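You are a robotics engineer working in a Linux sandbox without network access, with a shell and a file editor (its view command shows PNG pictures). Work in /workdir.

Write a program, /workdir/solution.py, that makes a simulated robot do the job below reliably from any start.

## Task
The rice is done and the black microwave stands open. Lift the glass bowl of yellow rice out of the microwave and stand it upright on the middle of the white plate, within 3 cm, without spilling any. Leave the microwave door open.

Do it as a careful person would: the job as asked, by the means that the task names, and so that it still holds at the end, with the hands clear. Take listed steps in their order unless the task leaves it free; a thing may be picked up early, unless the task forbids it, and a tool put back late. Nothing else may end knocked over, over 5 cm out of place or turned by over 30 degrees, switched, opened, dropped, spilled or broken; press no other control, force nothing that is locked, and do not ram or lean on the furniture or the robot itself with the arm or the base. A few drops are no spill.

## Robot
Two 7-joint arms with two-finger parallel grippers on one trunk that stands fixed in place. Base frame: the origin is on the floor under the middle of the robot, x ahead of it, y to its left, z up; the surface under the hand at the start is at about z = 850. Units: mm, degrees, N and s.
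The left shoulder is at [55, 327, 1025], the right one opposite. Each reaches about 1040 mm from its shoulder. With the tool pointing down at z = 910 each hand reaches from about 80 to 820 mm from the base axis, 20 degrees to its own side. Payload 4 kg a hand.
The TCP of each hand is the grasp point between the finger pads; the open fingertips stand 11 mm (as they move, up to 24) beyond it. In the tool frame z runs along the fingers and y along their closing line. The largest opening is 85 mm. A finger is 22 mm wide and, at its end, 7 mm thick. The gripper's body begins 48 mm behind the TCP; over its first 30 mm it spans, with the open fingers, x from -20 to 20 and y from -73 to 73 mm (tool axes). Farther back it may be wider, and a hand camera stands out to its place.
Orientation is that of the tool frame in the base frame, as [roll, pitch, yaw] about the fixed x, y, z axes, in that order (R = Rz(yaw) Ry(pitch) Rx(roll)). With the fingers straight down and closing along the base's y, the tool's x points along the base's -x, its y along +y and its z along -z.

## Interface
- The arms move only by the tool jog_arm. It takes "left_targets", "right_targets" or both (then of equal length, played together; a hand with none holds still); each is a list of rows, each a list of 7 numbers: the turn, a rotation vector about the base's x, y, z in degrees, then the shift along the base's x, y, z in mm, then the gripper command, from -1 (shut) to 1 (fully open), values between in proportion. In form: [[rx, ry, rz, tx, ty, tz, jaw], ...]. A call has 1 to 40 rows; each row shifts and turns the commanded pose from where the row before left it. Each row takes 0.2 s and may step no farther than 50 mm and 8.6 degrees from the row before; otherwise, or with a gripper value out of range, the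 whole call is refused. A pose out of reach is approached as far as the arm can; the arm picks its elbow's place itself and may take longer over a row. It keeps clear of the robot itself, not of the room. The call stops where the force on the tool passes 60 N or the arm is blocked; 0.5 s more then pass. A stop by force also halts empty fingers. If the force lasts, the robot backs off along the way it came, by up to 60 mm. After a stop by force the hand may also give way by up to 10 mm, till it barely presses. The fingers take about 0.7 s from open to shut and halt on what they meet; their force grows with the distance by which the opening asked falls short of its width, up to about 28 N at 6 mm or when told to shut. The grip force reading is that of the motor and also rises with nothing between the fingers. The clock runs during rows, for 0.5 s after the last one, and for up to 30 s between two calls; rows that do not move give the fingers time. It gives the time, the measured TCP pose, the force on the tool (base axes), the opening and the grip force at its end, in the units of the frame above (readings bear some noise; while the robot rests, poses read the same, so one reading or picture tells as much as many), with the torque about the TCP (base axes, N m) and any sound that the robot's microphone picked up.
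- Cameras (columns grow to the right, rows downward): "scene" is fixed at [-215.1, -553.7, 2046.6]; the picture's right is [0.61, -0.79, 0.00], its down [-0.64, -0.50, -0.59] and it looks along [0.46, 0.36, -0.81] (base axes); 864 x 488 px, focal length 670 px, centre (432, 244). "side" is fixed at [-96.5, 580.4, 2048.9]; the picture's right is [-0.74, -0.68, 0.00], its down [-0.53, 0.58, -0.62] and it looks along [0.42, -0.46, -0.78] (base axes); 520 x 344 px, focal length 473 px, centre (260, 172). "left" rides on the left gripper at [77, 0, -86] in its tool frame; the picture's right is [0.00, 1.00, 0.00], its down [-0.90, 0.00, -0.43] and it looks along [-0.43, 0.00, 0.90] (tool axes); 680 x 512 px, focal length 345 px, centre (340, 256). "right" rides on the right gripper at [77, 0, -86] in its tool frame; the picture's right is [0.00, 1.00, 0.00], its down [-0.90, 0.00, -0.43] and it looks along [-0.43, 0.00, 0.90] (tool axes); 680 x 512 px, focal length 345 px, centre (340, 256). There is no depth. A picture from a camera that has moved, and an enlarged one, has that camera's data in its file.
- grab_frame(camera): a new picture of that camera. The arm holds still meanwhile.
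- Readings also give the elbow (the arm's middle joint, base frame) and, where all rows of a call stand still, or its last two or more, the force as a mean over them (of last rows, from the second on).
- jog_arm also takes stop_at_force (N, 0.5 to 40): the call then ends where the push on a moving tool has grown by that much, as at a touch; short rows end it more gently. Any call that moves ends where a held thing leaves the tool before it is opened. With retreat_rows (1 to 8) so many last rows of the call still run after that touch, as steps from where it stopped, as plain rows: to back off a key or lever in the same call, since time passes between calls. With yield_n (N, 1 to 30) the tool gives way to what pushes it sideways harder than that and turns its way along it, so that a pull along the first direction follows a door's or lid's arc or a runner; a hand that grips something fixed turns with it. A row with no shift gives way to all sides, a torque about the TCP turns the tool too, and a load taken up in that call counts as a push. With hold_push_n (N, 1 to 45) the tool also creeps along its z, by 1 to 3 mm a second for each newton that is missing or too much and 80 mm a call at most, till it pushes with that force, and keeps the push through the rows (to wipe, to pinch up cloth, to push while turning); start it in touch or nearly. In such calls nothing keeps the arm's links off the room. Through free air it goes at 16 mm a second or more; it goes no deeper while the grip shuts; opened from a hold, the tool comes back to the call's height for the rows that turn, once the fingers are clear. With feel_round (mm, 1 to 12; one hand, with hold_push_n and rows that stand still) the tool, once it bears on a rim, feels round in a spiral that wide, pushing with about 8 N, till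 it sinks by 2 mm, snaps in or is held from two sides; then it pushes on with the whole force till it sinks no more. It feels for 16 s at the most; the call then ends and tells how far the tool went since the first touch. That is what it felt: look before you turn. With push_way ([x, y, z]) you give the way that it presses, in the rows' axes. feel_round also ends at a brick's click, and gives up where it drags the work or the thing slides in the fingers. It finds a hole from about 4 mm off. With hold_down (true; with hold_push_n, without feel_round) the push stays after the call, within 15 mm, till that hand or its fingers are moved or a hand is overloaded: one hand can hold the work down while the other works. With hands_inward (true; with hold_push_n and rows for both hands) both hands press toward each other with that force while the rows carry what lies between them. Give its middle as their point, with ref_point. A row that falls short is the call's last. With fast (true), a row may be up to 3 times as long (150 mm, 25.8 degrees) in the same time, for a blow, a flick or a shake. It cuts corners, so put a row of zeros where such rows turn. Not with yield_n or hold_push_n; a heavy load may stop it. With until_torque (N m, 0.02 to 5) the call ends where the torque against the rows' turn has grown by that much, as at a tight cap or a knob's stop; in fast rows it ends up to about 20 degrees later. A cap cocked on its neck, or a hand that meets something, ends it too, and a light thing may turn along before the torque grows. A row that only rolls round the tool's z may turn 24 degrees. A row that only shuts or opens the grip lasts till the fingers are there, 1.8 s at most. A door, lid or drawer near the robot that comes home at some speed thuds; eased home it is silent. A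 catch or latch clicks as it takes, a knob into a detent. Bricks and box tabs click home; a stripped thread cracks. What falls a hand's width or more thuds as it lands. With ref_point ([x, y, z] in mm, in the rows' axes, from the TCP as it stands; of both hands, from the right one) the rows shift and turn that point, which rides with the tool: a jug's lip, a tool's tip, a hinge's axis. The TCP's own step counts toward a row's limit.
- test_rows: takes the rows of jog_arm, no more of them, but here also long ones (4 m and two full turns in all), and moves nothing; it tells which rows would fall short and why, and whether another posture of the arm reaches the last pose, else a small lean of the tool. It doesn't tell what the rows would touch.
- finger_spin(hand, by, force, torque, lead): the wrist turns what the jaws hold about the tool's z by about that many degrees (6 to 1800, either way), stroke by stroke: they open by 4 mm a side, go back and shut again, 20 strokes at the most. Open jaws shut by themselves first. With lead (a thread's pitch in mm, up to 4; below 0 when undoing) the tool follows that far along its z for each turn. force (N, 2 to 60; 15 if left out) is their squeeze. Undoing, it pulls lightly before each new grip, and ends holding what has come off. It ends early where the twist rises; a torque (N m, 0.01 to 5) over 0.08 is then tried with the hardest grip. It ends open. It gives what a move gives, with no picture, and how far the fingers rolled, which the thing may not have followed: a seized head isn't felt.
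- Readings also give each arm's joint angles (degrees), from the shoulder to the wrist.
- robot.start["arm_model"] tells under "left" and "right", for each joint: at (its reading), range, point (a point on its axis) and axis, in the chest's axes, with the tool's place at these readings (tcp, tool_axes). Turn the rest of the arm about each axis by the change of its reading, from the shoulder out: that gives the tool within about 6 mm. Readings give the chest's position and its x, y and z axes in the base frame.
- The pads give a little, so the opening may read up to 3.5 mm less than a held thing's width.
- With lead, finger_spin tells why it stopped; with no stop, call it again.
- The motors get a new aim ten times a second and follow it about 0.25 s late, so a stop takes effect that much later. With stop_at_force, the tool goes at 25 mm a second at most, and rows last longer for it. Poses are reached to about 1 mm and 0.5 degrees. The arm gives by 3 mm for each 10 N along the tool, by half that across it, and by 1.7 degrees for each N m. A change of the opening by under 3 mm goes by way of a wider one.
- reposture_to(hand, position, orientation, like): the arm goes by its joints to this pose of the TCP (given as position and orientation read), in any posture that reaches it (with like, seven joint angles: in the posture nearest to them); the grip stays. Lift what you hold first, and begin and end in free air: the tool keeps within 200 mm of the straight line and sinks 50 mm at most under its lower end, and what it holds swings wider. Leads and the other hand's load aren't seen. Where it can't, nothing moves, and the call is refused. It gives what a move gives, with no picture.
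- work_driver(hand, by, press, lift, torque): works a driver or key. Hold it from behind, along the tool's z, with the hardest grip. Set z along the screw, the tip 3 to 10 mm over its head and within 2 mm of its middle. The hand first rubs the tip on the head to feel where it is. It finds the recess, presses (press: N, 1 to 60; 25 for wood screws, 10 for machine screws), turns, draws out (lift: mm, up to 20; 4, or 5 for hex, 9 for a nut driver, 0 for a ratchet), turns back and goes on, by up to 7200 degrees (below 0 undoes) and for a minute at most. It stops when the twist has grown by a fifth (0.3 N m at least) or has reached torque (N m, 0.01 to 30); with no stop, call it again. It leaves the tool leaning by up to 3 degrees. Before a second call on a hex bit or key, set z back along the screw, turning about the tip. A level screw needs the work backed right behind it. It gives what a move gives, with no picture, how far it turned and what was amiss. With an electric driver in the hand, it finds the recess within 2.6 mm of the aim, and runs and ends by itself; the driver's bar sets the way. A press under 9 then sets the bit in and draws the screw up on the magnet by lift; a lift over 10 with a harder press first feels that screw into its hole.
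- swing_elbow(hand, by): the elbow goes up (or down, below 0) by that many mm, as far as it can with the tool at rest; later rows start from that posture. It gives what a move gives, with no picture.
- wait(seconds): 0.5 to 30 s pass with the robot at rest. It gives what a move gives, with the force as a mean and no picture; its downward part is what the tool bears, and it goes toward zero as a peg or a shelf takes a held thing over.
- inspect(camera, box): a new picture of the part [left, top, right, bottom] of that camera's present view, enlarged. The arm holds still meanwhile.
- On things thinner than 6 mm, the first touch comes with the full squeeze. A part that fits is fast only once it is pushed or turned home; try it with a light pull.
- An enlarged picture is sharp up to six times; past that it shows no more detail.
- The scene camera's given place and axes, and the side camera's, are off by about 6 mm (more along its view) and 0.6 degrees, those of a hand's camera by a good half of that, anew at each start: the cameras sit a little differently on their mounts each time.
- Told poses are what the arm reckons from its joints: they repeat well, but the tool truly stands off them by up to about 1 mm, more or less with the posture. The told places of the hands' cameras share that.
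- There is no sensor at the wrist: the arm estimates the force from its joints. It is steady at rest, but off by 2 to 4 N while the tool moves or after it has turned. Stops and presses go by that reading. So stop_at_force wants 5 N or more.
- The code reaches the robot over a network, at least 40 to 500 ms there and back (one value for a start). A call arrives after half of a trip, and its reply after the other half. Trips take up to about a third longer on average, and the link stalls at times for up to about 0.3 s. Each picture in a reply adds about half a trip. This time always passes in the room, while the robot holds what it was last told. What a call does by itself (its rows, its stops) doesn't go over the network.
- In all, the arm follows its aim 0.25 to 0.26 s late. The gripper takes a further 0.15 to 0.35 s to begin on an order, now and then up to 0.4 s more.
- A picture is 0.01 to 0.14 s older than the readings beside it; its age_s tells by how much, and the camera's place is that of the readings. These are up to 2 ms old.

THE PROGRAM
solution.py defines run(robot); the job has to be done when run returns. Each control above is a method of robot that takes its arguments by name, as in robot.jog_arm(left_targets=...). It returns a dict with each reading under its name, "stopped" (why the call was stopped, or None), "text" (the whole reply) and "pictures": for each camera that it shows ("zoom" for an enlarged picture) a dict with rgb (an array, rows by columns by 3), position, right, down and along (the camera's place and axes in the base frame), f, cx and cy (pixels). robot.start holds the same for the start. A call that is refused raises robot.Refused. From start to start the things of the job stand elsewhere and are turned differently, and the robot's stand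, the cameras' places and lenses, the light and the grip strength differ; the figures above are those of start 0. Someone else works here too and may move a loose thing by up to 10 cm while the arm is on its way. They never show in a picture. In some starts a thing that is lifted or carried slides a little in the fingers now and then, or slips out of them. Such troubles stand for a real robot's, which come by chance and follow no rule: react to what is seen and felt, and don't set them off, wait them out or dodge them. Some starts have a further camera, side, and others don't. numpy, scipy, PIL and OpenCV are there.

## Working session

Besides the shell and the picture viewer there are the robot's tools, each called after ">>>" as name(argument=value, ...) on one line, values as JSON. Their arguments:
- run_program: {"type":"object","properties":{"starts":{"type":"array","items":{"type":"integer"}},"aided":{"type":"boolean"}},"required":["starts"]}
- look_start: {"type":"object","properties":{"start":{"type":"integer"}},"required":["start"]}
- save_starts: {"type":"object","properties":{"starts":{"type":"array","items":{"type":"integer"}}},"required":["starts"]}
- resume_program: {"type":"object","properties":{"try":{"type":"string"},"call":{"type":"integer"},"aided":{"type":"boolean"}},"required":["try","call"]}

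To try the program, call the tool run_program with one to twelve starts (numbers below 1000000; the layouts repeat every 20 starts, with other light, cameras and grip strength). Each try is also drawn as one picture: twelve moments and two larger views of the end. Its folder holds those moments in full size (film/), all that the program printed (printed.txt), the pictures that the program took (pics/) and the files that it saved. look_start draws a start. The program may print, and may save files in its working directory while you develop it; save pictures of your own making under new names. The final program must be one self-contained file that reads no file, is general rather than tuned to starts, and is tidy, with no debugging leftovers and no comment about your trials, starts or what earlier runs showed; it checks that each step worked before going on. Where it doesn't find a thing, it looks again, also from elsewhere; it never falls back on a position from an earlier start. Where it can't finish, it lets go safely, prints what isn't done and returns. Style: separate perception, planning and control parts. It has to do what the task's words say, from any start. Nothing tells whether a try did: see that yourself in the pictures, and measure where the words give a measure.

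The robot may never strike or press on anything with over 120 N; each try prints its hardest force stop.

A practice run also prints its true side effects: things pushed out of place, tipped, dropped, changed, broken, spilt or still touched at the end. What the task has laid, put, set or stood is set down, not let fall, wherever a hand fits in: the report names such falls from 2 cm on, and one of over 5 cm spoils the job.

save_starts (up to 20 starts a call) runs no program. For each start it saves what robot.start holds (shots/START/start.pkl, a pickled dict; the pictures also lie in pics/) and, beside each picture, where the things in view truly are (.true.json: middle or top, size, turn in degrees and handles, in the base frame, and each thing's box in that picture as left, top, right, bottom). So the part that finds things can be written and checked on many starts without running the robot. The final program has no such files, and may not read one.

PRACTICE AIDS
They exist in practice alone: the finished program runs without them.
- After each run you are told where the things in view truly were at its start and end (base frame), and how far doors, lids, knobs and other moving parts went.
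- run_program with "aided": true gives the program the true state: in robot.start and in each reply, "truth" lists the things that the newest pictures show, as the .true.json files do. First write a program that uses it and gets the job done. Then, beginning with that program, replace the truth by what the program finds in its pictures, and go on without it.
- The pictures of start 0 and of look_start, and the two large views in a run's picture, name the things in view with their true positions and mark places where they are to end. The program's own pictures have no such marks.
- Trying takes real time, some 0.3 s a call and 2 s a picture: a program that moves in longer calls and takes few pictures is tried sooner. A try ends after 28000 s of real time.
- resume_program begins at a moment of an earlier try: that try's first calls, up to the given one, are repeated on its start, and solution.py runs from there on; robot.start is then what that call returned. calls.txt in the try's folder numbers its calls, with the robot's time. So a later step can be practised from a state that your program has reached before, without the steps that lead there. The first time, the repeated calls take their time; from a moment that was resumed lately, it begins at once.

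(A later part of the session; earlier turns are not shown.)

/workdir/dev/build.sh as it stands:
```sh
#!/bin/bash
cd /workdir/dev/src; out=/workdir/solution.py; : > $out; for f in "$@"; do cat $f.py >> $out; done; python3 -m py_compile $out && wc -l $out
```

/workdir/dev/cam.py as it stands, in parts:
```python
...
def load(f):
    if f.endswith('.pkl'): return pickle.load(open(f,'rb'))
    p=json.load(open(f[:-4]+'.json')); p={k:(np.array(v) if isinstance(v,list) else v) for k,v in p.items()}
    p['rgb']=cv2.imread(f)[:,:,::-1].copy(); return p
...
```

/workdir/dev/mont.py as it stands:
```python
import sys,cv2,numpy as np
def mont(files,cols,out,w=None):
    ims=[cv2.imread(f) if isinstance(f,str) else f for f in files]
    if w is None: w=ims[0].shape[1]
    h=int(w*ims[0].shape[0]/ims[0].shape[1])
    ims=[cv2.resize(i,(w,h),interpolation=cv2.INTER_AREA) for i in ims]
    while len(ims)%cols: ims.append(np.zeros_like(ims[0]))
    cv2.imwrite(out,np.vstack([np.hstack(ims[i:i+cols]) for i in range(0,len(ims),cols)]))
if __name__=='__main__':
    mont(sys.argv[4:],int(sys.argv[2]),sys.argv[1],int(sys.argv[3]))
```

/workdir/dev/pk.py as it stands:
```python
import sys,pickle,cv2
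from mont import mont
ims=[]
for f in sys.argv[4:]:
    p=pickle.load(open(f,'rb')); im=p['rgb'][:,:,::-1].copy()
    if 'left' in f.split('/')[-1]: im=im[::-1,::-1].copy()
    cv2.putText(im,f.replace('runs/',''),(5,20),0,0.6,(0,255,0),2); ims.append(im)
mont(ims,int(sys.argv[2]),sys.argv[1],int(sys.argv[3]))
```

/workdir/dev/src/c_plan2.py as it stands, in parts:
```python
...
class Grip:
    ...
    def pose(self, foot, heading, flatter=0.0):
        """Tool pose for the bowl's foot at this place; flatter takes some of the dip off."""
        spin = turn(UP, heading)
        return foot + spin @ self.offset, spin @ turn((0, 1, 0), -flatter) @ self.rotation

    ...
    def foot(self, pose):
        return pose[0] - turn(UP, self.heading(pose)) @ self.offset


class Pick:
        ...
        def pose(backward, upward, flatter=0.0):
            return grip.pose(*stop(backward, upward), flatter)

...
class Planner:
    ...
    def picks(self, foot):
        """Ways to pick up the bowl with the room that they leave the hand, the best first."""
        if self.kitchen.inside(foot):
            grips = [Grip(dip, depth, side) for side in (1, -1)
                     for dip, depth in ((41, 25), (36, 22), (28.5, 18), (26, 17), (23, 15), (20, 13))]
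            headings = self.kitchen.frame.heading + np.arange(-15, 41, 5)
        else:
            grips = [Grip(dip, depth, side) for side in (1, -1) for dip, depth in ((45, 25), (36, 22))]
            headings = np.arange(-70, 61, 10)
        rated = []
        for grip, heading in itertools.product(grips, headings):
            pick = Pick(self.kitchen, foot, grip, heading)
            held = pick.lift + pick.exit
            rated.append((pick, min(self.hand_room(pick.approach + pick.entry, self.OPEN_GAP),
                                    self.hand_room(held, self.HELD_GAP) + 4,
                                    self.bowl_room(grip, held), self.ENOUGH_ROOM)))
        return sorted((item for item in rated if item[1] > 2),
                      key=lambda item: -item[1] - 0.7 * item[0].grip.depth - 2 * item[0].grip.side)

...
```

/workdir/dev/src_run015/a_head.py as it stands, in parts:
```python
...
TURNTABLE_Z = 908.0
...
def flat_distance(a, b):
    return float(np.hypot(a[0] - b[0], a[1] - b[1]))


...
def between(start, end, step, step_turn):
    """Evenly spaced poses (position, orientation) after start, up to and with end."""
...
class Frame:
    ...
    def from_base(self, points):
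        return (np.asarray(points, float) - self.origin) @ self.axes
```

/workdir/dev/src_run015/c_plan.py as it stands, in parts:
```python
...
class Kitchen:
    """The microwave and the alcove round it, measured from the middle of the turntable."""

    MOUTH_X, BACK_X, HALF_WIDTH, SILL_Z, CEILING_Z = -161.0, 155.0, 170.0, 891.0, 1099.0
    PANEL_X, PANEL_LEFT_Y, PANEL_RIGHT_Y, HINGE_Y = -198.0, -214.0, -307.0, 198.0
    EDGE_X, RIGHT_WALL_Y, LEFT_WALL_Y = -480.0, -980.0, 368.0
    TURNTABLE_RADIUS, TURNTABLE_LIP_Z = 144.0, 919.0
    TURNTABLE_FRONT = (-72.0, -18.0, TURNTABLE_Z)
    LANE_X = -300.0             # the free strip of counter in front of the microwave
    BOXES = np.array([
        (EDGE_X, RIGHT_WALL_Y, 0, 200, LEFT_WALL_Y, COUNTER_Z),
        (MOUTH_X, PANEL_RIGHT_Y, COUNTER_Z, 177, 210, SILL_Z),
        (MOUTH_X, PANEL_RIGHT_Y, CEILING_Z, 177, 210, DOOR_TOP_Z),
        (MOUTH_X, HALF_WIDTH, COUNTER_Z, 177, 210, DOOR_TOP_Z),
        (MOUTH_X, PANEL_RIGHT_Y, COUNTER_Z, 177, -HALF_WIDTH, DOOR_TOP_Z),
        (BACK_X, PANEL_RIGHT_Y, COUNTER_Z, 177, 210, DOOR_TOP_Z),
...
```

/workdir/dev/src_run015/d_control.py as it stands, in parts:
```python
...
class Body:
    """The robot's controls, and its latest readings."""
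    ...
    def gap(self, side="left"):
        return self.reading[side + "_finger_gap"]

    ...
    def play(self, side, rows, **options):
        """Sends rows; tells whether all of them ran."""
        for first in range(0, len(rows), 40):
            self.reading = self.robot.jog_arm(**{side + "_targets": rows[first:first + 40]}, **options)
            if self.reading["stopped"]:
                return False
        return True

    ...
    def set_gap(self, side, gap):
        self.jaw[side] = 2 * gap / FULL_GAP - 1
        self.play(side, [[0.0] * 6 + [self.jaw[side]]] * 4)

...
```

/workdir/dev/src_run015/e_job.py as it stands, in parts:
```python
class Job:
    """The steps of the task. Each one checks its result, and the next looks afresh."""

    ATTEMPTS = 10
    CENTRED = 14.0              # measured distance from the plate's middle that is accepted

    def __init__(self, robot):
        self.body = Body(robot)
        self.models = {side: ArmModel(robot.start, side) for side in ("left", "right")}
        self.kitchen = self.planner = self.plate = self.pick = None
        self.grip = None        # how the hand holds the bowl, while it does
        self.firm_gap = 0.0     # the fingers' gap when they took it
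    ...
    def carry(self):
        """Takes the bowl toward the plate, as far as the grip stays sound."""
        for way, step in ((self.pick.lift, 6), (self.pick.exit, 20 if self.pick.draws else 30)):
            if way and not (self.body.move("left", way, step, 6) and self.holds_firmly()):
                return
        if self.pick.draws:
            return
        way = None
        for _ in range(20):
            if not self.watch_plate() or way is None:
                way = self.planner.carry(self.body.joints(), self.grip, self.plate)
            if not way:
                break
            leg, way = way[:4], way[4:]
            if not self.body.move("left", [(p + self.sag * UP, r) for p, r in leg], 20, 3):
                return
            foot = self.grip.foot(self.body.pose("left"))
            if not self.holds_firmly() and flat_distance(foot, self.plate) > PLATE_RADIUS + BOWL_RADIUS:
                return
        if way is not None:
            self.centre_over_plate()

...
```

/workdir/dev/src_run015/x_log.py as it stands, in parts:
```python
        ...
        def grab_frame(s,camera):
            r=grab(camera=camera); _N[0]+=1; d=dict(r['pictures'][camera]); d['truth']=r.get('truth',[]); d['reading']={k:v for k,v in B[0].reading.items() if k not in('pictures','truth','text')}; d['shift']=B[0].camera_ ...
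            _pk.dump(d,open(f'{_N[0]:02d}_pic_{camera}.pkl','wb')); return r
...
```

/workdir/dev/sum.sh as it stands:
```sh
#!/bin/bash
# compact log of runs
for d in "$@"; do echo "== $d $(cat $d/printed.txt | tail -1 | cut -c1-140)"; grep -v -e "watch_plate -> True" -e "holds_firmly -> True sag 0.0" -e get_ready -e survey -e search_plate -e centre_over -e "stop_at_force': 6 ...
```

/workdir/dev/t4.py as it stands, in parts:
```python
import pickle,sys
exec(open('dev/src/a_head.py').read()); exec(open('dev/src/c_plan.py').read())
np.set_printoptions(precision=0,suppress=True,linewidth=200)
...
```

```bash
cd /workdir; python3 - <<'E'
def rep(a,b):
    global s
    assert s.count(a)==1,a
    s=s.replace(a,b)
p='dev/src/c_plan2.py'; s=open(p).read()
rep("((41, 25), (36, 22), (28.5, 18)","((41, 29), (36, 26), (28.5, 18)")
rep("((45, 25), (36, 22))","((45, 30), (36, 26))")
open(p,'w').write(s)
p='dev/src/c_plan.py'; s=open(p).read()
rep("(-72.0, -18.0, TURNTABLE_Z)","(-78.0, -18.0, TURNTABLE_Z)")
open(p,'w').write(s)
p='dev/src/e_job.py'; s=open(p).read()
rep("ATTEMPTS = 10","ATTEMPTS = 14")
rep("            leg, way = way[:4], way[4:]\n","""            count = len(way) if len(way) <= 7 else min(4, len(way) - 7)    # no halt over the plate's rim
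            leg, way = way[:count], way[count:]
""")
open(p,'w').write(s)
E
export OMP_NUM_THREADS=1 OPENBLAS_NUM_THREADS=1; python3 dev/sim.py v 0 1 | cut -c1-100 | awk 'NR%3==0 || /FAIL/'; dev/build.sh a_head b_see c_plan c_plan2 d_control e_job x_log
cat > dev/held.py <<'E'
import sys,pickle,glob,numpy as np
from scipy.spatial.transform import Rotation as R
for run in sys.argv[1:]:
  print(run)
  for f in sorted(glob.glob(run+'/*_pic_left.pkl')):
    d=pickle.load(open(f,'rb')); r=d['reading']; T=[t for t in d['truth'] if t['name']=='glass rice bowl' and 'centre' in t]
    if T and r['left_finger_gap']<12: print(' ',f.split('/')[-1][:2],'gap',r['left_finger_gap'],'bowl',T[0]['centre'],'tilt',T[0]['tilt'],'below tcp',round(r['left_position'][2]-T[0]['centre'][2],1))
E
```

```text
2 s0 ok worst 5 carry/run | [0. 0.]d28.5h20w15 [-80. -19.]d41h25w0
5 s0 ok worst 5 carry/run | [0. 0.]d28.5h20w0 [-80. -19.]d41h25w0
8 s0 ok worst 5 carry/run | [0. 0.]d28.5h20w15 [-80. -19.]d41h25w0
11 s0 ok worst 5 carry/run | [0. 0.]d28.5h20w0 [-80. -19.]d41h25w0
14 s0 ok worst 5 carry/run | [0. 0.]d28.5h20w0 [-80. -19.]d41h25w0
17 s0 ok worst 5 carry/run | [0. 0.]d28.5h20w15 [-80. -19.]d41h25w0
20 of 20
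1190 /workdir/solution.py
```

>>> run_program(starts=[19,20], aided=true)

```text
start 19: the program ran to its end; ended at 128 s after 81 calls; force stops 0; side effects: none; picture: runs/016_start19/film.png
truly, at the start (base frame, mm): glass rice bowl middle [689.0, 293.0, 937.0], turned -90.0 degrees; side plate top [318.0, -284.0, 856.0], turned 15.0 degrees; mug middle [501.0, -487.0, 899.0], turned -90.0 degrees; microwave door middle [313.0, 518.0, 997.0], turned to 95.0 degrees (shut 0.0, open 100.0); counter mat middle [676.0, -344.0, 851.0], its own corners [[475.0, -43.0, 851.0], [477.0, -639.0, 851.0], [879.0, -642.0, 851.0], [877.0, -46.0, 851.0]], 100% lying open; side plate middle [318.0, -284.0, 860.0], turned 15.0 degrees; microwave low power button middle [495.0, 59.0, 1043.0], slid to -0.0 (shut 0.0, open 1.0); microwave 1 min button middle [495.0, 52.0, 994.0], slid to -0.0 (shut 0.0, open 1.0); microwave stop button middle [495.0, 52.0, 961.0], slid to -0.0 (shut 0.0, open 1.0); glass turntable middle [689.0, 293.0, 910.0], turned -90.0 degrees; turntable carrier middle [689.0, 293.0, 899.0], turned to -0.0 degrees (shut 0.0, open 90.0); microwave medium power button middle [495.0, 31.0, 1043.0], slid to -0.0 (shut 0.0, open 1.0); microwave high power button middle [495.0, 3.0, 1043.0], slid to -0.0 (shut 0.0, open 1.0); microwave 10 s button middle [495.0, 10.0, 994.0], slid to -0.0 (shut 0.0, open 1.0); microwave start button middle [495.0, 10.0, 961.0], slid to -0.0 (shut 0.0, open 1.0); microwave middle [681.0, 244.0, 990.0], turned -90.0 degrees
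truly, at the end (base frame, mm): glass rice bowl middle [316.0, -284.0, 884.0], turned -138.0 degrees; side plate top [318.0, -284.0, 856.0], turned 15.0 degrees; side plate middle [318.0, -284.0, 860.0], turned 15.0 degrees; microwave high power button middle [495.0, 4.0, 1043.0], slid to -0.0 (shut 0.0, open 1.0); microwave 10 s button middle [495.0, 11.0, 994.0], slid to -0.0 (shut 0.0, open 1.0); microwave start button middle [495.0, 11.0, 961.0], slid to -0.0 (shut 0.0, open 1.0); mug middle [501.0, -487.0, 899.0], turned -90.0 degrees; microwave medium power button middle [495.0, 32.0, 1043.0], slid to -0.0 (shut 0.0, open 1.0); microwave 1 min button middle [495.0, 53.0, 994.0], slid to -0.0 (shut 0.0, open 1.0); microwave stop button middle [495.0, 53.0, 961.0], slid to -0.0 (shut 0.0, open 1.0); microwave low power button middle [495.0, 60.0, 1043.0], slid to -0.0 (shut 0.0, open 1.0); torn sachet corner middle [238.0, -35.0, 639.0], turned -86.0 degrees
truly, parts that move: microwave door turns from 0 (shut) to 100 (open) degrees: 95 at the start, 95 to 95 on the way, 95 at the end; microwave low power button slides from 0 (shut) to 1 (open) mm: -0 at the start, -0 to -0 on the way, -0 at the end; microwave 1 min button slides from 0 (shut) to 1 (open) mm: -0 at the start, -0 to -0 on the way, -0 at the end; microwave stop button slides from 0 (shut) to 1 (open) mm: -0 at the start, -0 to -0 on the way, -0 at the end; turntable carrier turns from 0 (shut) to 90 (open) degrees: -0 at the start, -0.7 to 0.1 on the way, -0.6 at the end; microwave medium power button slides from 0 (shut) to 1 (open) mm: -0 at the start, -0 to -0 on the way, -0 at the end; microwave high power button slides from 0 (shut) to 1 (open) mm: -0 at the start, -0 to -0 on the way, -0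 at the end; microwave 10 s button slides from 0 (shut) to 1 (open) mm: -0 at the start, -0 to -0 on the way, -0 at the end
Done: the bowl stands on the plate, 2 mm from its middle.

start 20: the program ran to its end; ended at 179 s after 100 calls; force stops 0; side effects: none; picture: runs/016_start20/film.png
truly, at the start (base frame, mm): side plate top [322.0, -385.0, 856.0], turned 87.0 degrees; mug middle [501.0, -487.0, 899.0], turned -90.0 degrees; microwave door middle [313.0, 518.0, 997.0], turned to 95.0 degrees (shut 0.0, open 100.0); counter mat middle [676.0, -344.0, 851.0], its own corners [[475.0, -43.0, 851.0], [477.0, -639.0, 851.0], [879.0, -642.0, 851.0], [877.0, -46.0, 851.0]], 100% lying open; side plate middle [322.0, -385.0, 860.0], turned 87.0 degrees; microwave low power button middle [495.0, 59.0, 1043.0], slid to -0.0 (shut 0.0, open 1.0); microwave 1 min button middle [495.0, 52.0, 994.0], slid to -0.0 (shut 0.0, open 1.0); microwave stop button middle [495.0, 52.0, 961.0], slid to -0.0 (shut 0.0, open 1.0); glass turntable middle [689.0, 293.0, 910.0], turned -90.0 degrees; turntable carrier middle [689.0, 293.0, 899.0], turned to -0.0 degrees (shut 0.0, open 90.0); microwave medium power button middle [495.0, 31.0, 1043.0], slid to -0.0 (shut 0.0, open 1.0); microwave high power button middle [495.0, 3.0, 1043.0], slid to -0.0 (shut 0.0, open 1.0); microwave 10 s button middle [495.0, 10.0, 994.0], slid to -0.0 (shut 0.0, open 1.0); microwave start button middle [495.0, 10.0, 961.0], slid to -0.0 (shut 0.0, open 1.0); microwave middle [681.0, 244.0, 990.0], turned -90.0 degrees
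truly, at the end (base frame, mm): glass rice bowl middle [323.0, -388.0, 884.0], turned -139.0 degrees; side plate top [322.0, -385.0, 856.0], turned 87.0 degrees; side plate middle [322.0, -385.0, 860.0], turned 87.0 degrees; mug middle [501.0, -487.0, 899.0], turned -90.0 degrees; microwave high power button middle [495.0, 4.0, 1043.0], slid to -0.0 (shut 0.0, open 1.0); microwave 10 s button middle [495.0, 11.0, 994.0], slid to -0.0 (shut 0.0, open 1.0); microwave start button middle [495.0, 11.0, 961.0], slid to -0.0 (shut 0.0, open 1.0); microwave medium power button middle [495.0, 32.0, 1043.0], slid to -0.0 (shut 0.0, open 1.0); microwave 1 min button middle [495.0, 53.0, 994.0], slid to -0.0 (shut 0.0, open 1.0); microwave stop button middle [495.0, 53.0, 961.0], slid to -0.0 (shut 0.0, open 1.0); microwave low power button middle [495.0, 60.0, 1043.0], slid to -0.0 (shut 0.0, open 1.0); counter mat middle [676.0, -344.0, 851.0], its own corners [[475.0, -43.0, 851.0], [477.0, -639.0, 851.0], [879.0, -642.0, 851.0], [877.0, -46.0, 851.0]], 100% lying open
truly, parts that move: microwave door turns from 0 (shut) to 100 (open) degrees: 95 at the start, 95 to 95 on the way, 95 at the end; microwave low power button slides from 0 (shut) to 1 (open) mm: -0 at the start, -0 to -0 on the way, -0 at the end; microwave 1 min button slides from 0 (shut) to 1 (open) mm: -0 at the start, -0 to -0 on the way, -0 at the end; microwave stop button slides from 0 (shut) to 1 (open) mm: -0 at the start, -0 to -0 on the way, -0 at the end; turntable carrier turns from 0 (shut) to 90 (open) degrees: -0 at the start, -0 to 3.2 on the way, 2.5 at the end; microwave medium power button slides from 0 (shut) to 1 (open) mm: -0 at the start, -0 to -0 on the way, -0 at the end; microwave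 high power button slides from 0 (shut) to 1 (open) mm: -0 at the start, -0 to -0 on the way, -0 at the end; microwave 10 s button slides from 0 (shut) to 1 (open) mm: -0 at the start, -0 to -0 on the way, -0 at the end
Done: the bowl stands on the plate, 2 mm from its middle.
```

```bash
cd /workdir; dev/sum.sh runs/016_start{19,20}; python3 dev/held.py runs/016_start{19,20}; python3 dev/pk.py /tmp/m.png 3 560 runs/016_start19/{15,16,17,18}_pic_left.pkl runs/016_start20/{17,18}_pic_left.pkl
```

```text
== runs/016_start19 Done: the bowl stands on the plate, 2 mm from its middle.
47.6 #6 b[701.8, 297.3, 908];52.5 #7 b[689.0, 292.5, 908];55.5 #8 b[692.5, 294.3, 908];60.1 #9 b[691.9, 294.1, 908];67.4 #9 pick_up -> True foot [691.9, 294.1, 908] h25 dip26 side1 sw15 gap 6.3;80.2 #11 let_go -> [611.1, 275.9, 908];80.2 #13 b[620.2, 279.2, 908];82.9 #14 b[618.8, 278.2, 908];84.9 #15 b[620.9, 279.9, 908];89.6 #16 b[615.2, 277.2, 908];97.0 #16 pick_up -> True foot [615.2, 277.2, 908] h30 dip36 side1 sw15 gap 7.6;127.1 #28 let_go -> [312.5, -283.0, 856];127.1 #30 b[316.9, -281.1, 856];

== runs/016_start20 Done: the bowl stands on the plate, 2 mm from its middle.
46.9 #6 b[695.3, 296.8, 908];51.7 #7 b[686.7, 293.8, 908];55.3 #8 b[686.8, 293.3, 908];60.3 #9 b[688.7, 293.7, 908];68.3 #9 pick_up -> True foot [688.7, 293.7, 908] h35 dip26 side1 sw0 gap 5.9;69.6 #10 hf False sag 4.6 gap 5.6/5.9;81.5 #10 let_go -> [688.4, 292.8, 908];81.5 #12 b[688.2, 294.9, 908];85.0 #13 b[689.5, 295.4, 908];88.4 #14 b[690.7, 296.0, 908];93.3 #15 b[692.0, 295.6, 908];101.5 #15 pick_up -> True foot [692.0, 295.6, 908] h25 dip28.5 side1 sw15 gap 6.4;105.3 #17 hf False sag 2.8 gap 4.5/6.4;117.7 #17 let_go -> [609.2, 274.4, 908];117.7 #19 b[623.0, 274.2, 908];121.3 #20 b[621.5, 273.7, 908];123.9 #21 b[621.4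, 273.4, 908];129.2 #22 b[622.6, 273.6, 908];137.4 #22 pick_up -> True foot [622.6, 273.6, 908] h30 dip36 side1 sw15 gap 8.1;138.7 #23 hf True sag 1.1 gap 7.6/8.1;150.2 #28 hf True sag 0.3 gap 7.6/8.1;157.3 #32 hf True sag 0.4 gap 7.6/8.1;162.5 #34 hf True sag 1.9 gap 7.6/8.1;177.3 #36 let_go -> [317.6, -386.4, 856];177.3 #38 b[324.9, -388.0, 856];

runs/016_start19
  10 gap 6.3 bowl [694.0, 295.0, 944.0] tilt 2 below tcp 30.9
  11 gap 6.3 bowl [615.0, 278.0, 945.0] tilt 2 below tcp 30.1
  17 gap 7.6 bowl [614.0, 278.0, 942.0] tilt 1 below tcp 25.5
  18 gap 7.6 bowl [440.0, 177.0, 895.0] tilt 1 below tcp 26.4
  20 gap 7.6 bowl [385.0, 123.0, 895.0] tilt 1 below tcp 25.3
  22 gap 7.6 bowl [366.0, 7.0, 895.0] tilt 1 below tcp 25.8
  24 gap 7.6 bowl [351.0, -79.0, 902.0] tilt 1 below tcp 25.2
  26 gap 7.6 bowl [320.0, -282.0, 914.0] tilt 1 below tcp 25.5
runs/016_start20
  10 gap 5.6 bowl [692.0, 296.0, 939.0] tilt 3 below tcp 35.5
  16 gap 5.9 bowl [696.0, 298.0, 943.0] tilt 0 below tcp 31.1
  17 gap 4.5 bowl [622.0, 278.0, 940.0] tilt 7 below tcp 35.3
  23 gap 7.6 bowl [623.0, 275.0, 943.0] tilt 1 below tcp 25.6
  24 gap 7.6 bowl [439.0, 169.0, 895.0] tilt 1 below tcp 25.7
  26 gap 7.6 bowl [382.0, 95.0, 895.0] tilt 1 below tcp 25.5
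  28 gap 7.6 bowl [368.0, -20.0, 896.0] tilt 1 below tcp 25.2
  30 gap 7.6 bowl [354.0, -134.0, 896.0] tilt 1 below tcp 24.6
  32 gap 7.6 bowl [348.0, -190.0, 907.0] tilt 1 below tcp 25.1
  34 gap 7.6 bowl [325.0, -387.0, 915.0] tilt 1 below tcp 24.8Traceback (most recent call last):
  File "/workdir/dev/pk.py", line 5, in <module>
    p=pickle.load(open(f,'rb')); im=p['rgb'][:,:,::-1].copy()
                  ~~~~^^^^^^^^
FileNotFoundError: [Errno 2] No such file or directory: 'runs/016_start20/18_pic_left.pkl'
```

View /tmp/m.png

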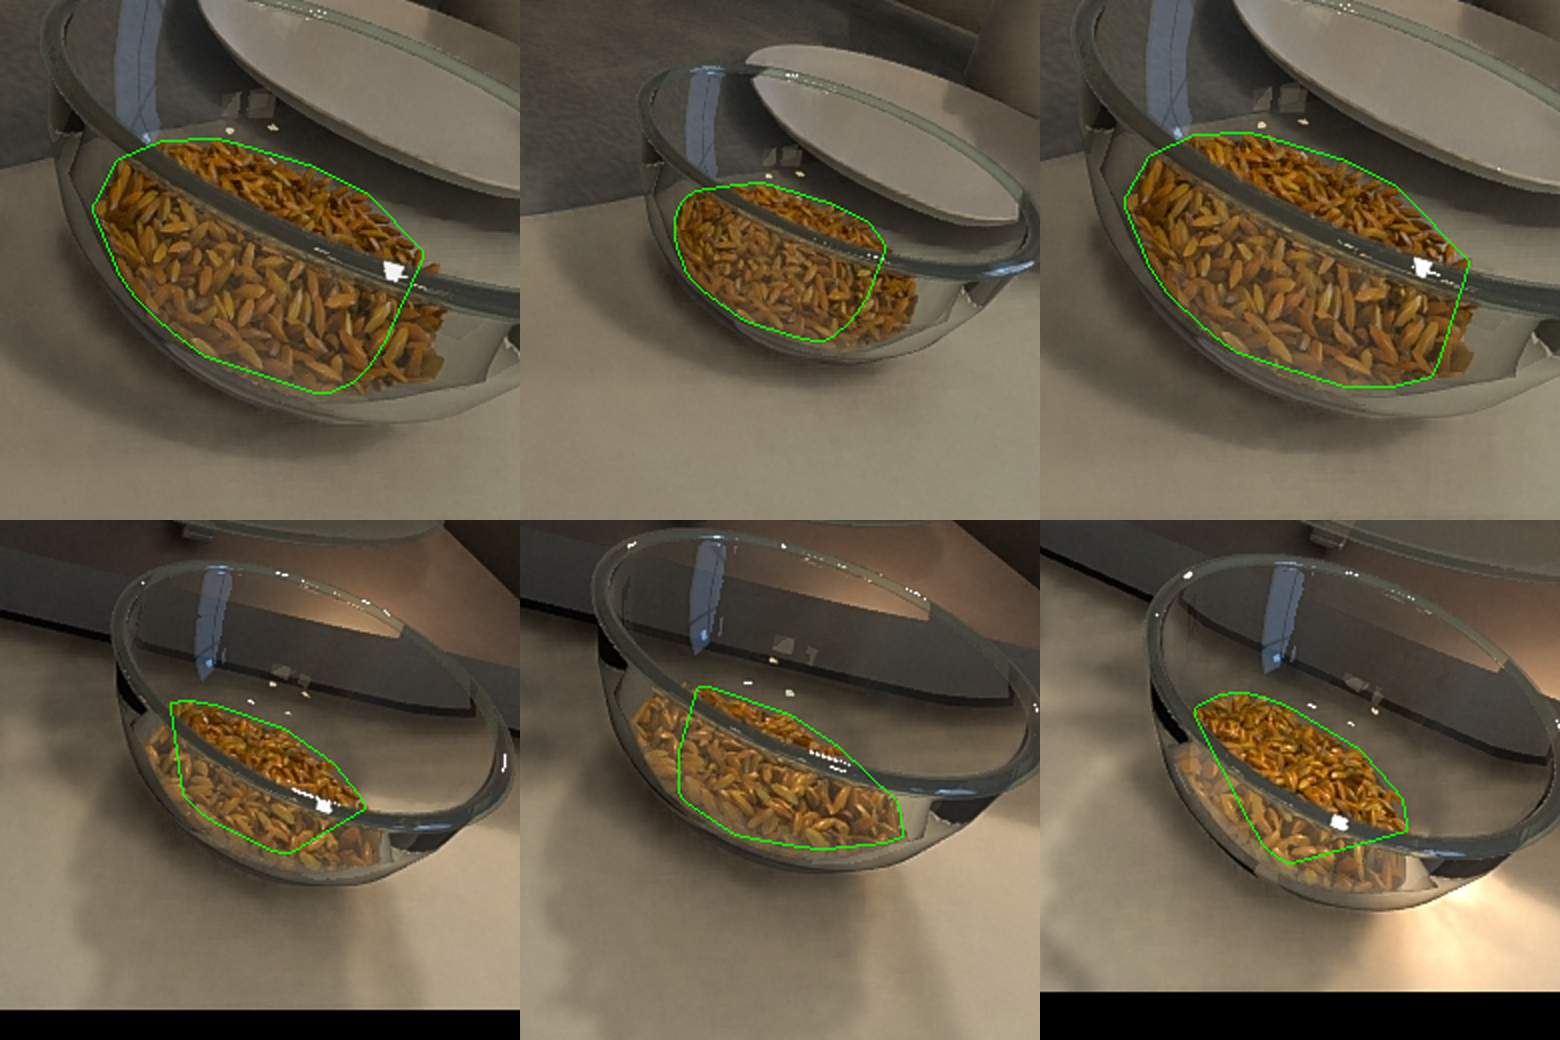

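```bash
cd /workdir; cat > dev/src/x_drop.py <<'E'

import os as _os
_MODES=open('/workdir/dev/modes.txt').read().split()
_k=0
while True:
    try: _os.mkdir(f'/tmp/dropmode{_k}'); break
    except FileExistsError: _k+=1
_MODE=_MODES[_k%len(_MODES)]; _JOB=[]; _DONE=[]
_ji=Job.__init__
def _ji2(self,r): _ji(self,r); _JOB.append(self)
Job.__init__=_ji2
_mv=Body.move
def _mv2(self,side,path,step=30.0,step_turn=5.0,**o):
    j=_JOB[0]
    if side=='left' and j.grip and j.grip.deep and not _DONE and self.gap()<12 and not o:
        poses=[];last=self.pose(side)
        for p in path: poses+=between(last,p,3,1); last=p
        for i,p in enumerate(poses):
            f=j.grip.foot(p); kind,v=_MODE.split(':')
            if (j.kitchen.frame.from_base(f)[0]<float(v)) if kind=='X' else flat_distance(f,j.plate)<float(v):
                _mv(self,side,poses[:i+1][::-7][::-1],step,step_turn); _DONE.append(1)
                self.set_gap('left',30); self.play('left',[[0.0]*6+[self.jaw['left']]]*4)
                T=[t for t in self.robot.grab_frame(camera='left').get('truth',[]) if t['name']=='glass rice bowl']
                print(_MODE,'released at',f.round(),'now',[(j.kitchen.frame.from_base(t['centre']).round().tolist(),round(flat_distance(t['centre'],j.plate)),t['tilt']) for t in T])
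                _mv(self,side,[poses[min(i+25,len(poses)-1)]],step,step_turn); self.set_gap('left',0)
                return False
    return _mv(self,side,path,step,step_turn,**o)
Body.move=_mv2
E
echo "X:-120 X:-145 X:-175 P:75 P:100" > dev/modes.txt; rm -rf /tmp/dropmode*; dev/build.sh a_head b_see c_plan c_plan2 d_control e_job x_drop x_log
```

```text
1218 /workdir/solution.py
```

>>> run_program(starts=[2,17,6,7,10], aided=true)

```text
start 2: the program ran to its end; ended at 208 s after 145 calls; force stops 0; side effects: none; picture: runs/017_start2/film.png
truly, at the start (base frame, mm): glass rice bowl middle [739.0, 243.0, 937.0], turned -90.0 degrees; side plate top [370.0, -350.0, 856.0], turned 92.0 degrees; side plate middle [370.0, -350.0, 860.0], turned 92.0 degrees; microwave door middle [363.0, 468.0, 997.0], turned to 95.0 degrees (shut 0.0, open 100.0); mug middle [551.0, -537.0, 899.0], turned -90.0 degrees; glass turntable middle [739.0, 243.0, 910.0], turned -90.0 degrees; counter mat middle [726.0, -394.0, 851.0], its own corners [[525.0, -93.0, 851.0], [527.0, -689.0, 851.0], [929.0, -692.0, 851.0], [927.0, -96.0, 851.0]], 100% lying open; turntable carrier middle [739.0, 243.0, 899.0], turned to -0.0 degrees (shut 0.0, open 90.0); microwave middle [731.0, 194.0, 990.0], turned -90.0 degrees; microwave medium power button middle [545.0, -19.0, 1043.0], slid to -0.0 (shut 0.0, open 1.0); microwave low power button middle [545.0, 9.0, 1043.0], slid to -0.0 (shut 0.0, open 1.0); microwave 1 min button middle [545.0, 2.0, 994.0], slid to -0.0 (shut 0.0, open 1.0)
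truly, at the end (base frame, mm): glass rice bowl middle [380.0, -360.0, 884.0], turned -138.0 degrees; side plate top [370.0, -350.0, 856.0], turned 92.0 degrees; side plate middle [370.0, -350.0, 860.0], turned 92.0 degrees; mug middle [551.0, -537.0, 899.0], turned -90.0 degrees; microwave high power button middle [545.0, -47.0, 1043.0], slid to -0.0 (shut 0.0, open 1.0); microwave 10 s button middle [545.0, -40.0, 994.0], slid to -0.0 (shut 0.0, open 1.0); microwave start button middle [545.0, -40.0, 961.0], slid to -0.0 (shut 0.0, open 1.0); microwave medium power button middle [545.0, -19.0, 1043.0], slid to -0.0 (shut 0.0, open 1.0); microwave 1 min button middle [545.0, 2.0, 994.0], slid to -0.0 (shut 0.0, open 1.0); microwave stop button middle [545.0, 2.0, 961.0], slid to -0.0 (shut 0.0, open 1.0); microwave low power button middle [545.0, 9.0, 1043.0], slid to -0.0 (shut 0.0, open 1.0); counter mat middle [726.0, -394.0, 851.0], its own corners [[525.0, -93.0, 851.0], [527.0, -689.0, 851.0], [929.0, -692.0, 851.0], [927.0, -96.0, 851.0]], 100% lying open
truly, parts that move: microwave door turns from 0 (shut) to 100 (open) degrees: 95 at the start, 95 to 95 on the way, 95 at the end; turntable carrier turns from 0 (shut) to 90 (open) degrees: -0 at the start, -0.4 to 0.2 on the way, -0.4 at the end; microwave medium power button slides from 0 (shut) to 1 (open) mm: -0 at the start, -0 to -0 on the way, -0 at the end; microwave low power button slides from 0 (shut) to 1 (open) mm: -0 at the start, -0 to -0 on the way, -0 at the end; microwave 1 min button slides from 0 (shut) to 1 (open) mm: -0 at the start, -0 to -0 on the way, -0 at the end; microwave stop button slides from 0 (shut) to 1 (open) mm: -0 at the start, -0 to -0 on the way, -0 at the end; microwave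 high power button slides from 0 (shut) to 1 (open) mm: -0 at the start, -0 to -0 on the way, -0 at the end; microwave 10 s button slides from 0 (shut) to 1 (open) mm: -0 at the start, -0 to -0 on the way, -0 at the end
X:-175 released at [564. 168. 932.] now [([-205.0, -101.0, 887.0], 521, 27)]
Done: the bowl stands on the plate, 14 mm from its middle.

start 17: the program ran to its end; ended at 135 s after 85 calls; force stops 0; side effects: none; picture: runs/017_start17/film.png
truly, at the start (base frame, mm): glass rice bowl middle [789.0, 293.0, 937.0], turned -90.0 degrees; side plate top [420.0, -363.0, 856.0], turned -100.0 degrees; microwave door middle [413.0, 518.0, 997.0], turned to 95.0 degrees (shut 0.0, open 100.0); microwave high power button middle [595.0, 3.0, 1043.0], slid to -0.0 (shut 0.0, open 1.0); microwave 10 s button middle [595.0, 10.0, 994.0], slid to -0.0 (shut 0.0, open 1.0); microwave start button middle [595.0, 10.0, 961.0], slid to -0.0 (shut 0.0, open 1.0); side plate middle [420.0, -363.0, 860.0], turned -100.0 degrees
truly, at the end (base frame, mm): glass rice bowl middle [417.0, -362.0, 884.0], turned -115.0 degrees; side plate top [420.0, -363.0, 856.0], turned -100.0 degrees; side plate middle [420.0, -363.0, 860.0], turned -100.0 degrees; mug middle [601.0, -487.0, 899.0], turned -90.0 degrees; microwave start button middle [595.0, 10.0, 961.0], slid to -0.0 (shut 0.0, open 1.0); microwave stop button middle [595.0, 52.0, 961.0], slid to -0.0 (shut 0.0, open 1.0)
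truly, parts that move: microwave door turns from 0 (shut) to 100 (open) degrees: 95 at the start, 95 to 95 on the way, 95 at the end; microwave high power button slides from 0 (shut) to 1 (open) mm: -0 at the start, -0 to -0 on the way, -0 at the end; microwave 10 s button slides from 0 (shut) to 1 (open) mm: -0 at the start, -0 to -0 on the way, -0 at the end; microwave start button slides from 0 (shut) to 1 (open) mm: -0 at the start, -0 to -0 on the way, -0 at the end; microwave low power button slides from 0 (shut) to 1 (open) mm: -0 at the start, -0 to -0 on the way, -0 at the end; microwave medium power button slides from 0 (shut) to 1 (open) mm: -0 at the start, -0 to -0 on the way, -0 at the end; microwave 1 min button slides from 0 (shut) to 1 (open) mm: -0 at the start, -0 to -0 on the way, -0 at the end; microwave stop button slides from 0 (shut) to 1 (open) mm: -0 at the start, -0 to -0 on the way, -0 at the end
P:75 released at [ 425. -289.  886.] now [([-359.0, -590.0, 892.0], 70, 16)]
Done: the bowl stands on the plate, 3 mm from its middle.

start 6: the program ran to its end; ended at 168 s after 111 calls; force stops 0; side effects: none; picture: runs/017_start6/film.png
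truly, at the start (base frame, mm): glass rice bowl middle [789.0, 193.0, 937.0], turned -90.0 degrees; side plate top [426.0, -241.0, 856.0], turned 159.0 degrees; microwave high power button middle [595.0, -97.0, 1043.0], slid to -0.0 (shut 0.0, open 1.0); microwave medium power button middle [595.0, -69.0, 1043.0], slid to -0.0 (shut 0.0, open 1.0); microwave low power button middle [595.0, -41.0, 1043.0], slid to -0.0 (shut 0.0, open 1.0); microwave 10 s button middle [595.0, -90.0, 994.0], slid to -0.0 (shut 0.0, open 1.0); microwave 1 min button middle [595.0, -48.0, 994.0], slid to -0.0 (shut 0.0, open 1.0); microwave start button middle [595.0, -90.0, 961.0], slid to -0.0 (shut 0.0, open 1.0); microwave stop button middle [595.0, -48.0, 961.0], slid to -0.0 (shut 0.0, open 1.0); side plate middle [426.0, -241.0, 860.0], turned 159.0 degrees; microwave door middle [413.0, 418.0, 997.0], turned to 95.0 degrees (shut 0.0, open 100.0)
truly, at the end (base frame, mm): glass rice bowl middle [437.0, -236.0, 884.0], turned -18.0 degrees; side plate top [426.0, -241.0, 856.0], turned 159.0 degrees; side plate middle [426.0, -241.0, 860.0], turned 159.0 degrees; microwave 10 s button middle [595.0, -90.0, 994.0], slid to -0.0 (shut 0.0, open 1.0); microwave start button middle [595.0, -90.0, 961.0], slid to -0.0 (shut 0.0, open 1.0); microwave high power button middle [595.0, -97.0, 1043.0], slid to -0.0 (shut 0.0, open 1.0); microwave medium power button middle [595.0, -69.0, 1043.0], slid to -0.0 (shut 0.0, open 1.0); microwave 1 min button middle [595.0, -48.0, 994.0], slid to -0.0 (shut 0.0, open 1.0); microwave stop button middle [595.0, -48.0, 961.0], slid to -0.0 (shut 0.0, open 1.0); microwave low power button middle [595.0, -41.0, 1043.0], slid to -0.0 (shut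 0.0, open 1.0); torn sachet corner middle [338.0, -135.0, 639.0], turned -86.0 degrees; mug middle [601.0, -587.0, 899.0], turned -90.0 degrees
truly, parts that move: microwave high power button slides from 0 (shut) to 1 (open) mm: -0 at the start, -0 to -0 on the way, -0 at the end; microwave medium power button slides from 0 (shut) to 1 (open) mm: -0 at the start, -0 to -0 on the way, -0 at the end; microwave low power button slides from 0 (shut) to 1 (open) mm: -0 at the start, -0 to -0 on the way, -0 at the end; microwave 10 s button slides from 0 (shut) to 1 (open) mm: -0 at the start, -0 to -0 on the way, -0 at the end; microwave 1 min button slides from 0 (shut) to 1 (open) mm: -0 at the start, -0 to -0 on the way, -0 at the end; microwave start button slides from 0 (shut) to 1 (open) mm: -0 at the start, -0 to -0 on the way, -0 at the end; microwave stop button slides from 0 (shut) to 1 (open) mm: -0 at the start, -0 to -0 on the way, -0 at the end; microwave door turns from 0 (shut) to 100 (open) degrees: 95 at the start, 95 to 95 on the way, 95 at the end
X:-145 released at [647. 123. 932.] now [([-156.0, -67.0, 938.0], 421, 30)]
Done: the bowl stands on the plate, 9 mm from its middle.

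start 7: the program ran to its end; ended at 269 s after 162 calls; force stops 0; side effects: rice bowl tipped; spilled 3 ml or g; spilled 3 ml, and the words allow no drop; something was spilt; picture: runs/017_start7/film.png
truly, at the start (base frame, mm): side plate top [467.0, -177.0, 857.0], turned 179.0 degrees; microwave door middle [313.0, 468.0, 997.0], turned to 95.0 degrees (shut 0.0, open 100.0); side plate middle [467.0, -177.0, 861.0], turned 179.0 degrees; mug middle [500.0, -537.0, 899.0], turned -90.0 degrees; counter mat middle [676.0, -395.0, 851.0], its own corners [[475.0, -94.0, 851.0], [477.0, -689.0, 851.0], [879.0, -692.0, 851.0], [877.0, -96.0, 851.0]], 100% lying open; microwave high power button middle [495.0, -47.0, 1043.0], slid to -0.0 (shut 0.0, open 1.0); microwave 10 s button middle [495.0, -40.0, 994.0], slid to -0.0 (shut 0.0, open 1.0); microwave start button middle [495.0, -40.0, 961.0], slid to -0.0 (shut 0.0, open 1.0); microwave medium power button middle [495.0, -19.0, 1043.0], slid to -0.0 (shut 0.0, open 1.0); glass turntable middle [689.0, 243.0, 910.0], turned -90.0 degrees; microwave 1 min button middle [495.0, 2.0, 994.0], slid to -0.0 (shut 0.0, open 1.0); microwave stop button middle [495.0, 2.0, 961.0], slid to -0.0 (shut 0.0, open 1.0); turntable carrier middle [689.0, 243.0, 899.0], turned to -0.0 degrees (shut 0.0, open 90.0); microwave low power button middle [495.0, 9.0, 1043.0], slid to -0.0 (shut 0.0, open 1.0); microwave middle [681.0, 194.0, 990.0], turned -90.0 degrees
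truly, at the end (base frame, mm): glass rice bowl middle [496.0, 196.0, 894.0], turned -72.0 degrees; side plate top [467.0, -177.0, 857.0], turned 179.0 degrees; microwave low power button middle [495.0, 10.0, 1043.0], slid to -0.0 (shut 0.0, open 1.0); microwave 1 min button middle [495.0, 3.0, 994.0], slid to -0.0 (shut 0.0, open 1.0); microwave stop button middle [495.0, 3.0, 961.0], slid to -0.0 (shut 0.0, open 1.0); microwave high power button middle [495.0, -46.0, 1043.0], slid to -0.0 (shut 0.0, open 1.0); side plate middle [467.0, -177.0, 861.0], turned 179.0 degrees; microwave medium power button middle [495.0, -18.0, 1043.0], slid to -0.0 (shut 0.0, open 1.0); microwave 10 s button middle [495.0, -39.0, 994.0], slid to -0.0 (shut 0.0, open 1.0); microwave start button middle [495.0, -39.0, 961.0], slid to -0.0 (shut 0.0, open 1.0); microwave door middle [313.0, 468.0, 997.0], turned to 95.0 degrees (shut 0.0, open 100.0); mug middle [500.0, -537.0, 899.0], turned -90.0 degrees; microwave middle [681.0, 195.0, 990.0], turned -90.0 degrees; glass turntable middle [689.0, 243.0, 910.0], turned -90.0 degrees; turntable carrier middle [689.0, 243.0, 899.0], turned to 0.2 degrees (shut 0.0, open 90.0); counter mat middle [676.0, -395.0, 851.0], its own corners [[475.0, -94.0, 851.0], [477.0, -689.0, 851.0], [879.0, -692.0, 851.0], [877.0, -96.0, 851.0]], 100% lying open
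truly, parts that move: microwave door turns from 0 (shut) to 100 (open) degrees: 95 at the start, 95 to 95 on the way, 95 at the end; microwave high power button slides from 0 (shut) to 1 (open) mm: -0 at the start, -0 to -0 on the way, -0 at the end; microwave 10 s button slides from 0 (shut) to 1 (open) mm: -0 at the start, -0 to -0 on the way, -0 at the end; microwave start button slides from 0 (shut) to 1 (open) mm: -0 at the start, -0 to -0 on the way, -0 at the end; microwave medium power button slides from 0 (shut) to 1 (open) mm: -0 at the start, -0 to -0 on the way, -0 at the end; microwave 1 min button slides from 0 (shut) to 1 (open) mm: -0 at the start, -0 to -0 on the way, -0 at the end; microwave stop button slides from 0 (shut) to 1 (open) mm: -0 at the start, -0 to -0 on the way, -0 at the end; turntable carrier turns from 0 (shut) to 90 (open) degrees: -0 at the start, -0.5 to 0.3 on the way, 0.2 at the end
X:-120 released at [569. 198. 932.] now [([-113.0, -37.0, 942.0], 397, 15)]
Not done: the bowl does not stand on the middle of the plate (the bowl would not stay in the fingers or in place).

start 10: the program ran to its end; ended at 169 s after 106 calls; force stops 0; side effects: none; picture: runs/017_start10/film.png
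truly, at the start (base frame, mm): glass rice bowl middle [789.0, 293.0, 937.0], turned -90.0 degrees; side plate top [543.0, -299.0, 857.0], turned -79.0 degrees; microwave door middle [413.0, 518.0, 997.0], turned to 95.0 degrees (shut 0.0, open 100.0); microwave high power button middle [595.0, 3.0, 1043.0], slid to -0.0 (shut 0.0, open 1.0); microwave medium power button middle [595.0, 31.0, 1043.0], slid to -0.0 (shut 0.0, open 1.0); microwave 10 s button middle [595.0, 10.0, 994.0], slid to -0.0 (shut 0.0, open 1.0); microwave start button middle [595.0, 10.0, 961.0], slid to -0.0 (shut 0.0, open 1.0); microwave 1 min button middle [595.0, 52.0, 994.0], slid to -0.0 (shut 0.0, open 1.0); microwave stop button middle [595.0, 52.0, 961.0], slid to -0.0 (shut 0.0, open 1.0); side plate middle [543.0, -299.0, 861.0], turned -79.0 degrees
truly, at the end (base frame, mm): glass rice bowl middle [531.0, -306.0, 885.0], turned -63.0 degrees; side plate top [543.0, -301.0, 857.0], turned -80.0 degrees; side plate middle [543.0, -301.0, 861.0], turned -80.0 degrees; mug middle [600.0, -488.0, 899.0], turned -90.0 degrees; microwave high power button middle [595.0, 3.0, 1043.0], slid to -0.0 (shut 0.0, open 1.0); microwave 10 s button middle [595.0, 10.0, 994.0], slid to -0.0 (shut 0.0, open 1.0); microwave start button middle [595.0, 10.0, 961.0], slid to -0.0 (shut 0.0, open 1.0); microwave medium power button middle [595.0, 31.0, 1043.0], slid to -0.0 (shut 0.0, open 1.0); microwave 1 min button middle [595.0, 52.0, 994.0], slid to -0.0 (shut 0.0, open 1.0); microwave stop button middle [595.0, 52.0, 961.0], slid to -0.0 (shut 0.0, open 1.0); microwave low power button middle [595.0, 59.0, 1043.0], slid to -0.0 (shut 0.0, open 1.0); counter mat middle [775.0, -345.0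, 851.0], its own corners [[575.0, -44.0, 851.0], [577.0, -639.0, 851.0], [979.0, -642.0, 851.0], [977.0, -46.0, 851.0]], 100% lying open
truly, parts that move: microwave door turns from 0 (shut) to 100 (open) degrees: 95 at the start, 95 to 95 on the way, 95 at the end; microwave high power button slides from 0 (shut) to 1 (open) mm: -0 at the start, -0 to -0 on the way, -0 at the end; microwave medium power button slides from 0 (shut) to 1 (open) mm: -0 at the start, -0 to -0 on the way, -0 at the end; microwave 10 s button slides from 0 (shut) to 1 (open) mm: -0 at the start, -0 to -0 on the way, -0 at the end; microwave start button slides from 0 (shut) to 1 (open) mm: -0 at the start, -0 to -0 on the way, -0 at the end; microwave 1 min button slides from 0 (shut) to 1 (open) mm: -0 at the start, -0 to -0 on the way, -0 at the end; microwave stop button slides from 0 (shut) to 1 (open) mm: -0 at the start, -0 to -0 on the way, -0 at the end; microwave low power button slides from 0 (shut) to 1 (open) mm: -0 at the start, -0 to -0 on the way, -0 at the end
P:100 released at [ 520. -203.  886.] now [([-264.0, -493.0, 897.0], 101, 7)]
Done: the bowl stands on the plate, 13 mm from its middle.
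```

```bash
cd /workdir; for s in 7 2 6 17 10; do echo "== $s"; grep -v -e "watch_plate -> True" -e "holds_firmly -> True" -e get_ready -e survey -e search_plate -e centre_over -e "stop_at_force': 6" runs/017_start$s/log.txt | tail -n +12 | sed 's/^[0-9.]* //; s/see_bowl -> /b/; s/holds_firmly -> /hf /; s/\.[0-9]//g; s/stopped in row/row/; s/pick_up -> /PU /; s/move -> False left {.step.: 8, .step_turn.: 2, .stop_at_force.: 10}/TOUCH/' | cut -c1-70 | tr '\n' ';' | cut -c1-1700; echo; done
python3 - <<'E'
import pickle,glob
for s in (7,2,6):
  out=[];last=None
  for f in sorted(glob.glob(f'runs/017_start{s}/*_pic_left.pkl'))[12:]:
    d=pickle.load(open(f,'rb')); T=[t for t in d['truth'] if t['name']=='glass rice bowl']
    if T and (T[0]['centre'],T[0]['tilt'])!=last and d['reading']['left_finger_gap']>12: last=(T[0]['centre'],T[0]['tilt']); out.append(f"#{f.split('/')[-1][:2]} {[int(v) for v in last[0]]} t{last[1]}")
  print(s,'; '.join(out))
E
```

```text
== 7
#18 move -> False left {} [467, 205, 983] ;#18 let_go -> [504, 162, 850];#20 b[438, 182, 850];#21 b[478, 194, 850];#21 PU False;#23 b[437, 181, 850];#24 b[478, 194, 850];#24 PU False;#26 b[478, 195, 850];#27 b[442, 185, 850];#28 b[481, 194, 850];#28 PU False;#30 b[444, 185, 850];#31 b[478, 194, 850];#32 b[476, 194, 850];#33 b[435, 181, 850];#33 PU False;#35 b[476, 193, 850];#36 b[442, 185, 850];#37 b[481, 194, 850];#37 PU False;#39 b[443, 185, 850];#40 b[477, 193, 850];#41 b[477, 194, 850];#42 b[435, 181, 850];#42 PU False;#44 b[476, 193, 850];#45 b[443, 185, 850];#46 b[481, 194, 850];#46 PU False;#48 b[444, 186, 850];#49 b[479, 194, 850];#50 b[475, 194, 850];#51 b[435, 181, 850];#51 PU False;#53 b[476, 193, 850];#54 b[477, 192, 850];#55 b[479, 193, 850];#56 b[475, 192, 850];#56 PU False;#58 b[440, 184, 850];#59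 b[478, 194, 850];#60 b[476, 194, 850];#61 b[435, 180, 850];#61 PU False;#63 b[476, 193, 850];#64 b[442, 185, 850];#65 b[481, 194, 850];#65 PU False;#67 b[443, 185, 850];#68 b[478, 194, 850];#69 b[475, 193, 850];#70 b[434, 180, 850];#70 PU False;

== 2
#18 move -> False left {} [474, 181, 946] ;#18 let_go -> [512, 138, 850];#20 b[552, 172, 850];#21 b[521, 150, 850];#22 b[528, 150, 850];#23 b[521, 150, 850];#23 PU True foot [521, 150, 850] h10 dip45 side1 sw0 gap 8;#26 hf False sag 0 gap 4/8;#26 let_go -> [437, 107, 850];#28 b[461, 134, 850];#29 b[461, 133, 850];#30 b[462, 133, 850];#31 b[460, 133, 850];#31 PU True foot [460, 133, 850] h20 dip45 side1 sw0 gap 8;#42 let_go -> [372, -378, 856];#44 b[381, -379, 856];#45 b[379, -378, 856];#46 b[379, -379, 856];#47 b[378, -379, 856];#47 PU True foot [378, -379, 856] h-70 dip45 side1 sw0 gap 8;#52 let_go -> [375, -359, 856];#54 b[382, -359, 856];

== 6
#18 move -> False left {} [549, 122, 972] ;#18 let_go -> [590, 83, 850];#20 b[611, 120, 850];#21 b[581, 103, 850];#22 b[583, 103, 850];#23 b[580, 103, 850];#23 PU True foot [580, 103, 850] h10 dip45 side1 sw0 gap 11;#26 hf False sag 0 gap 5/11;#26 let_go -> [488, 60, 850];#28 b[549, 90, 850];#29 b[549, 93, 850];#30 b[555, 90, 850];#31 b[551, 94, 850];#31 PU True foot [551, 94, 850] h-40 dip45 side1 sw0 gap 7;#40 let_go -> [431, -235, 856];#42 b[435, -234, 856];

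== 17
#28 move -> False left {} [433, -304, 939] ;#28 let_go -> [416, -359, 856];#30 b[416, -362, 856];

== 10
#26 move -> False left {} [537, -213, 937] ;#26 let_go -> [535, -270, 856];#28 b[548, -268, 856];#29 b[547, -269, 856];#30 b[548, -269, 856];#31 b[547, -270, 856];#31 PU True foot [547, -270, 856] h-70 dip45 side1 sw0 gap 7;#36 let_go -> [526, -307, 856];#38 b[532, -304, 856];

7 #18 [576, 206, 942] t15; #20 [496, 196, 894] t54
2 #18 [535, 143, 887] t27; #28 [462, 134, 878] t0; #45 [379, -379, 884] t0
6 #18 [637, 125, 938] t30; #20 [596, 107, 894] t53; #28 [551, 93, 878] t0
```

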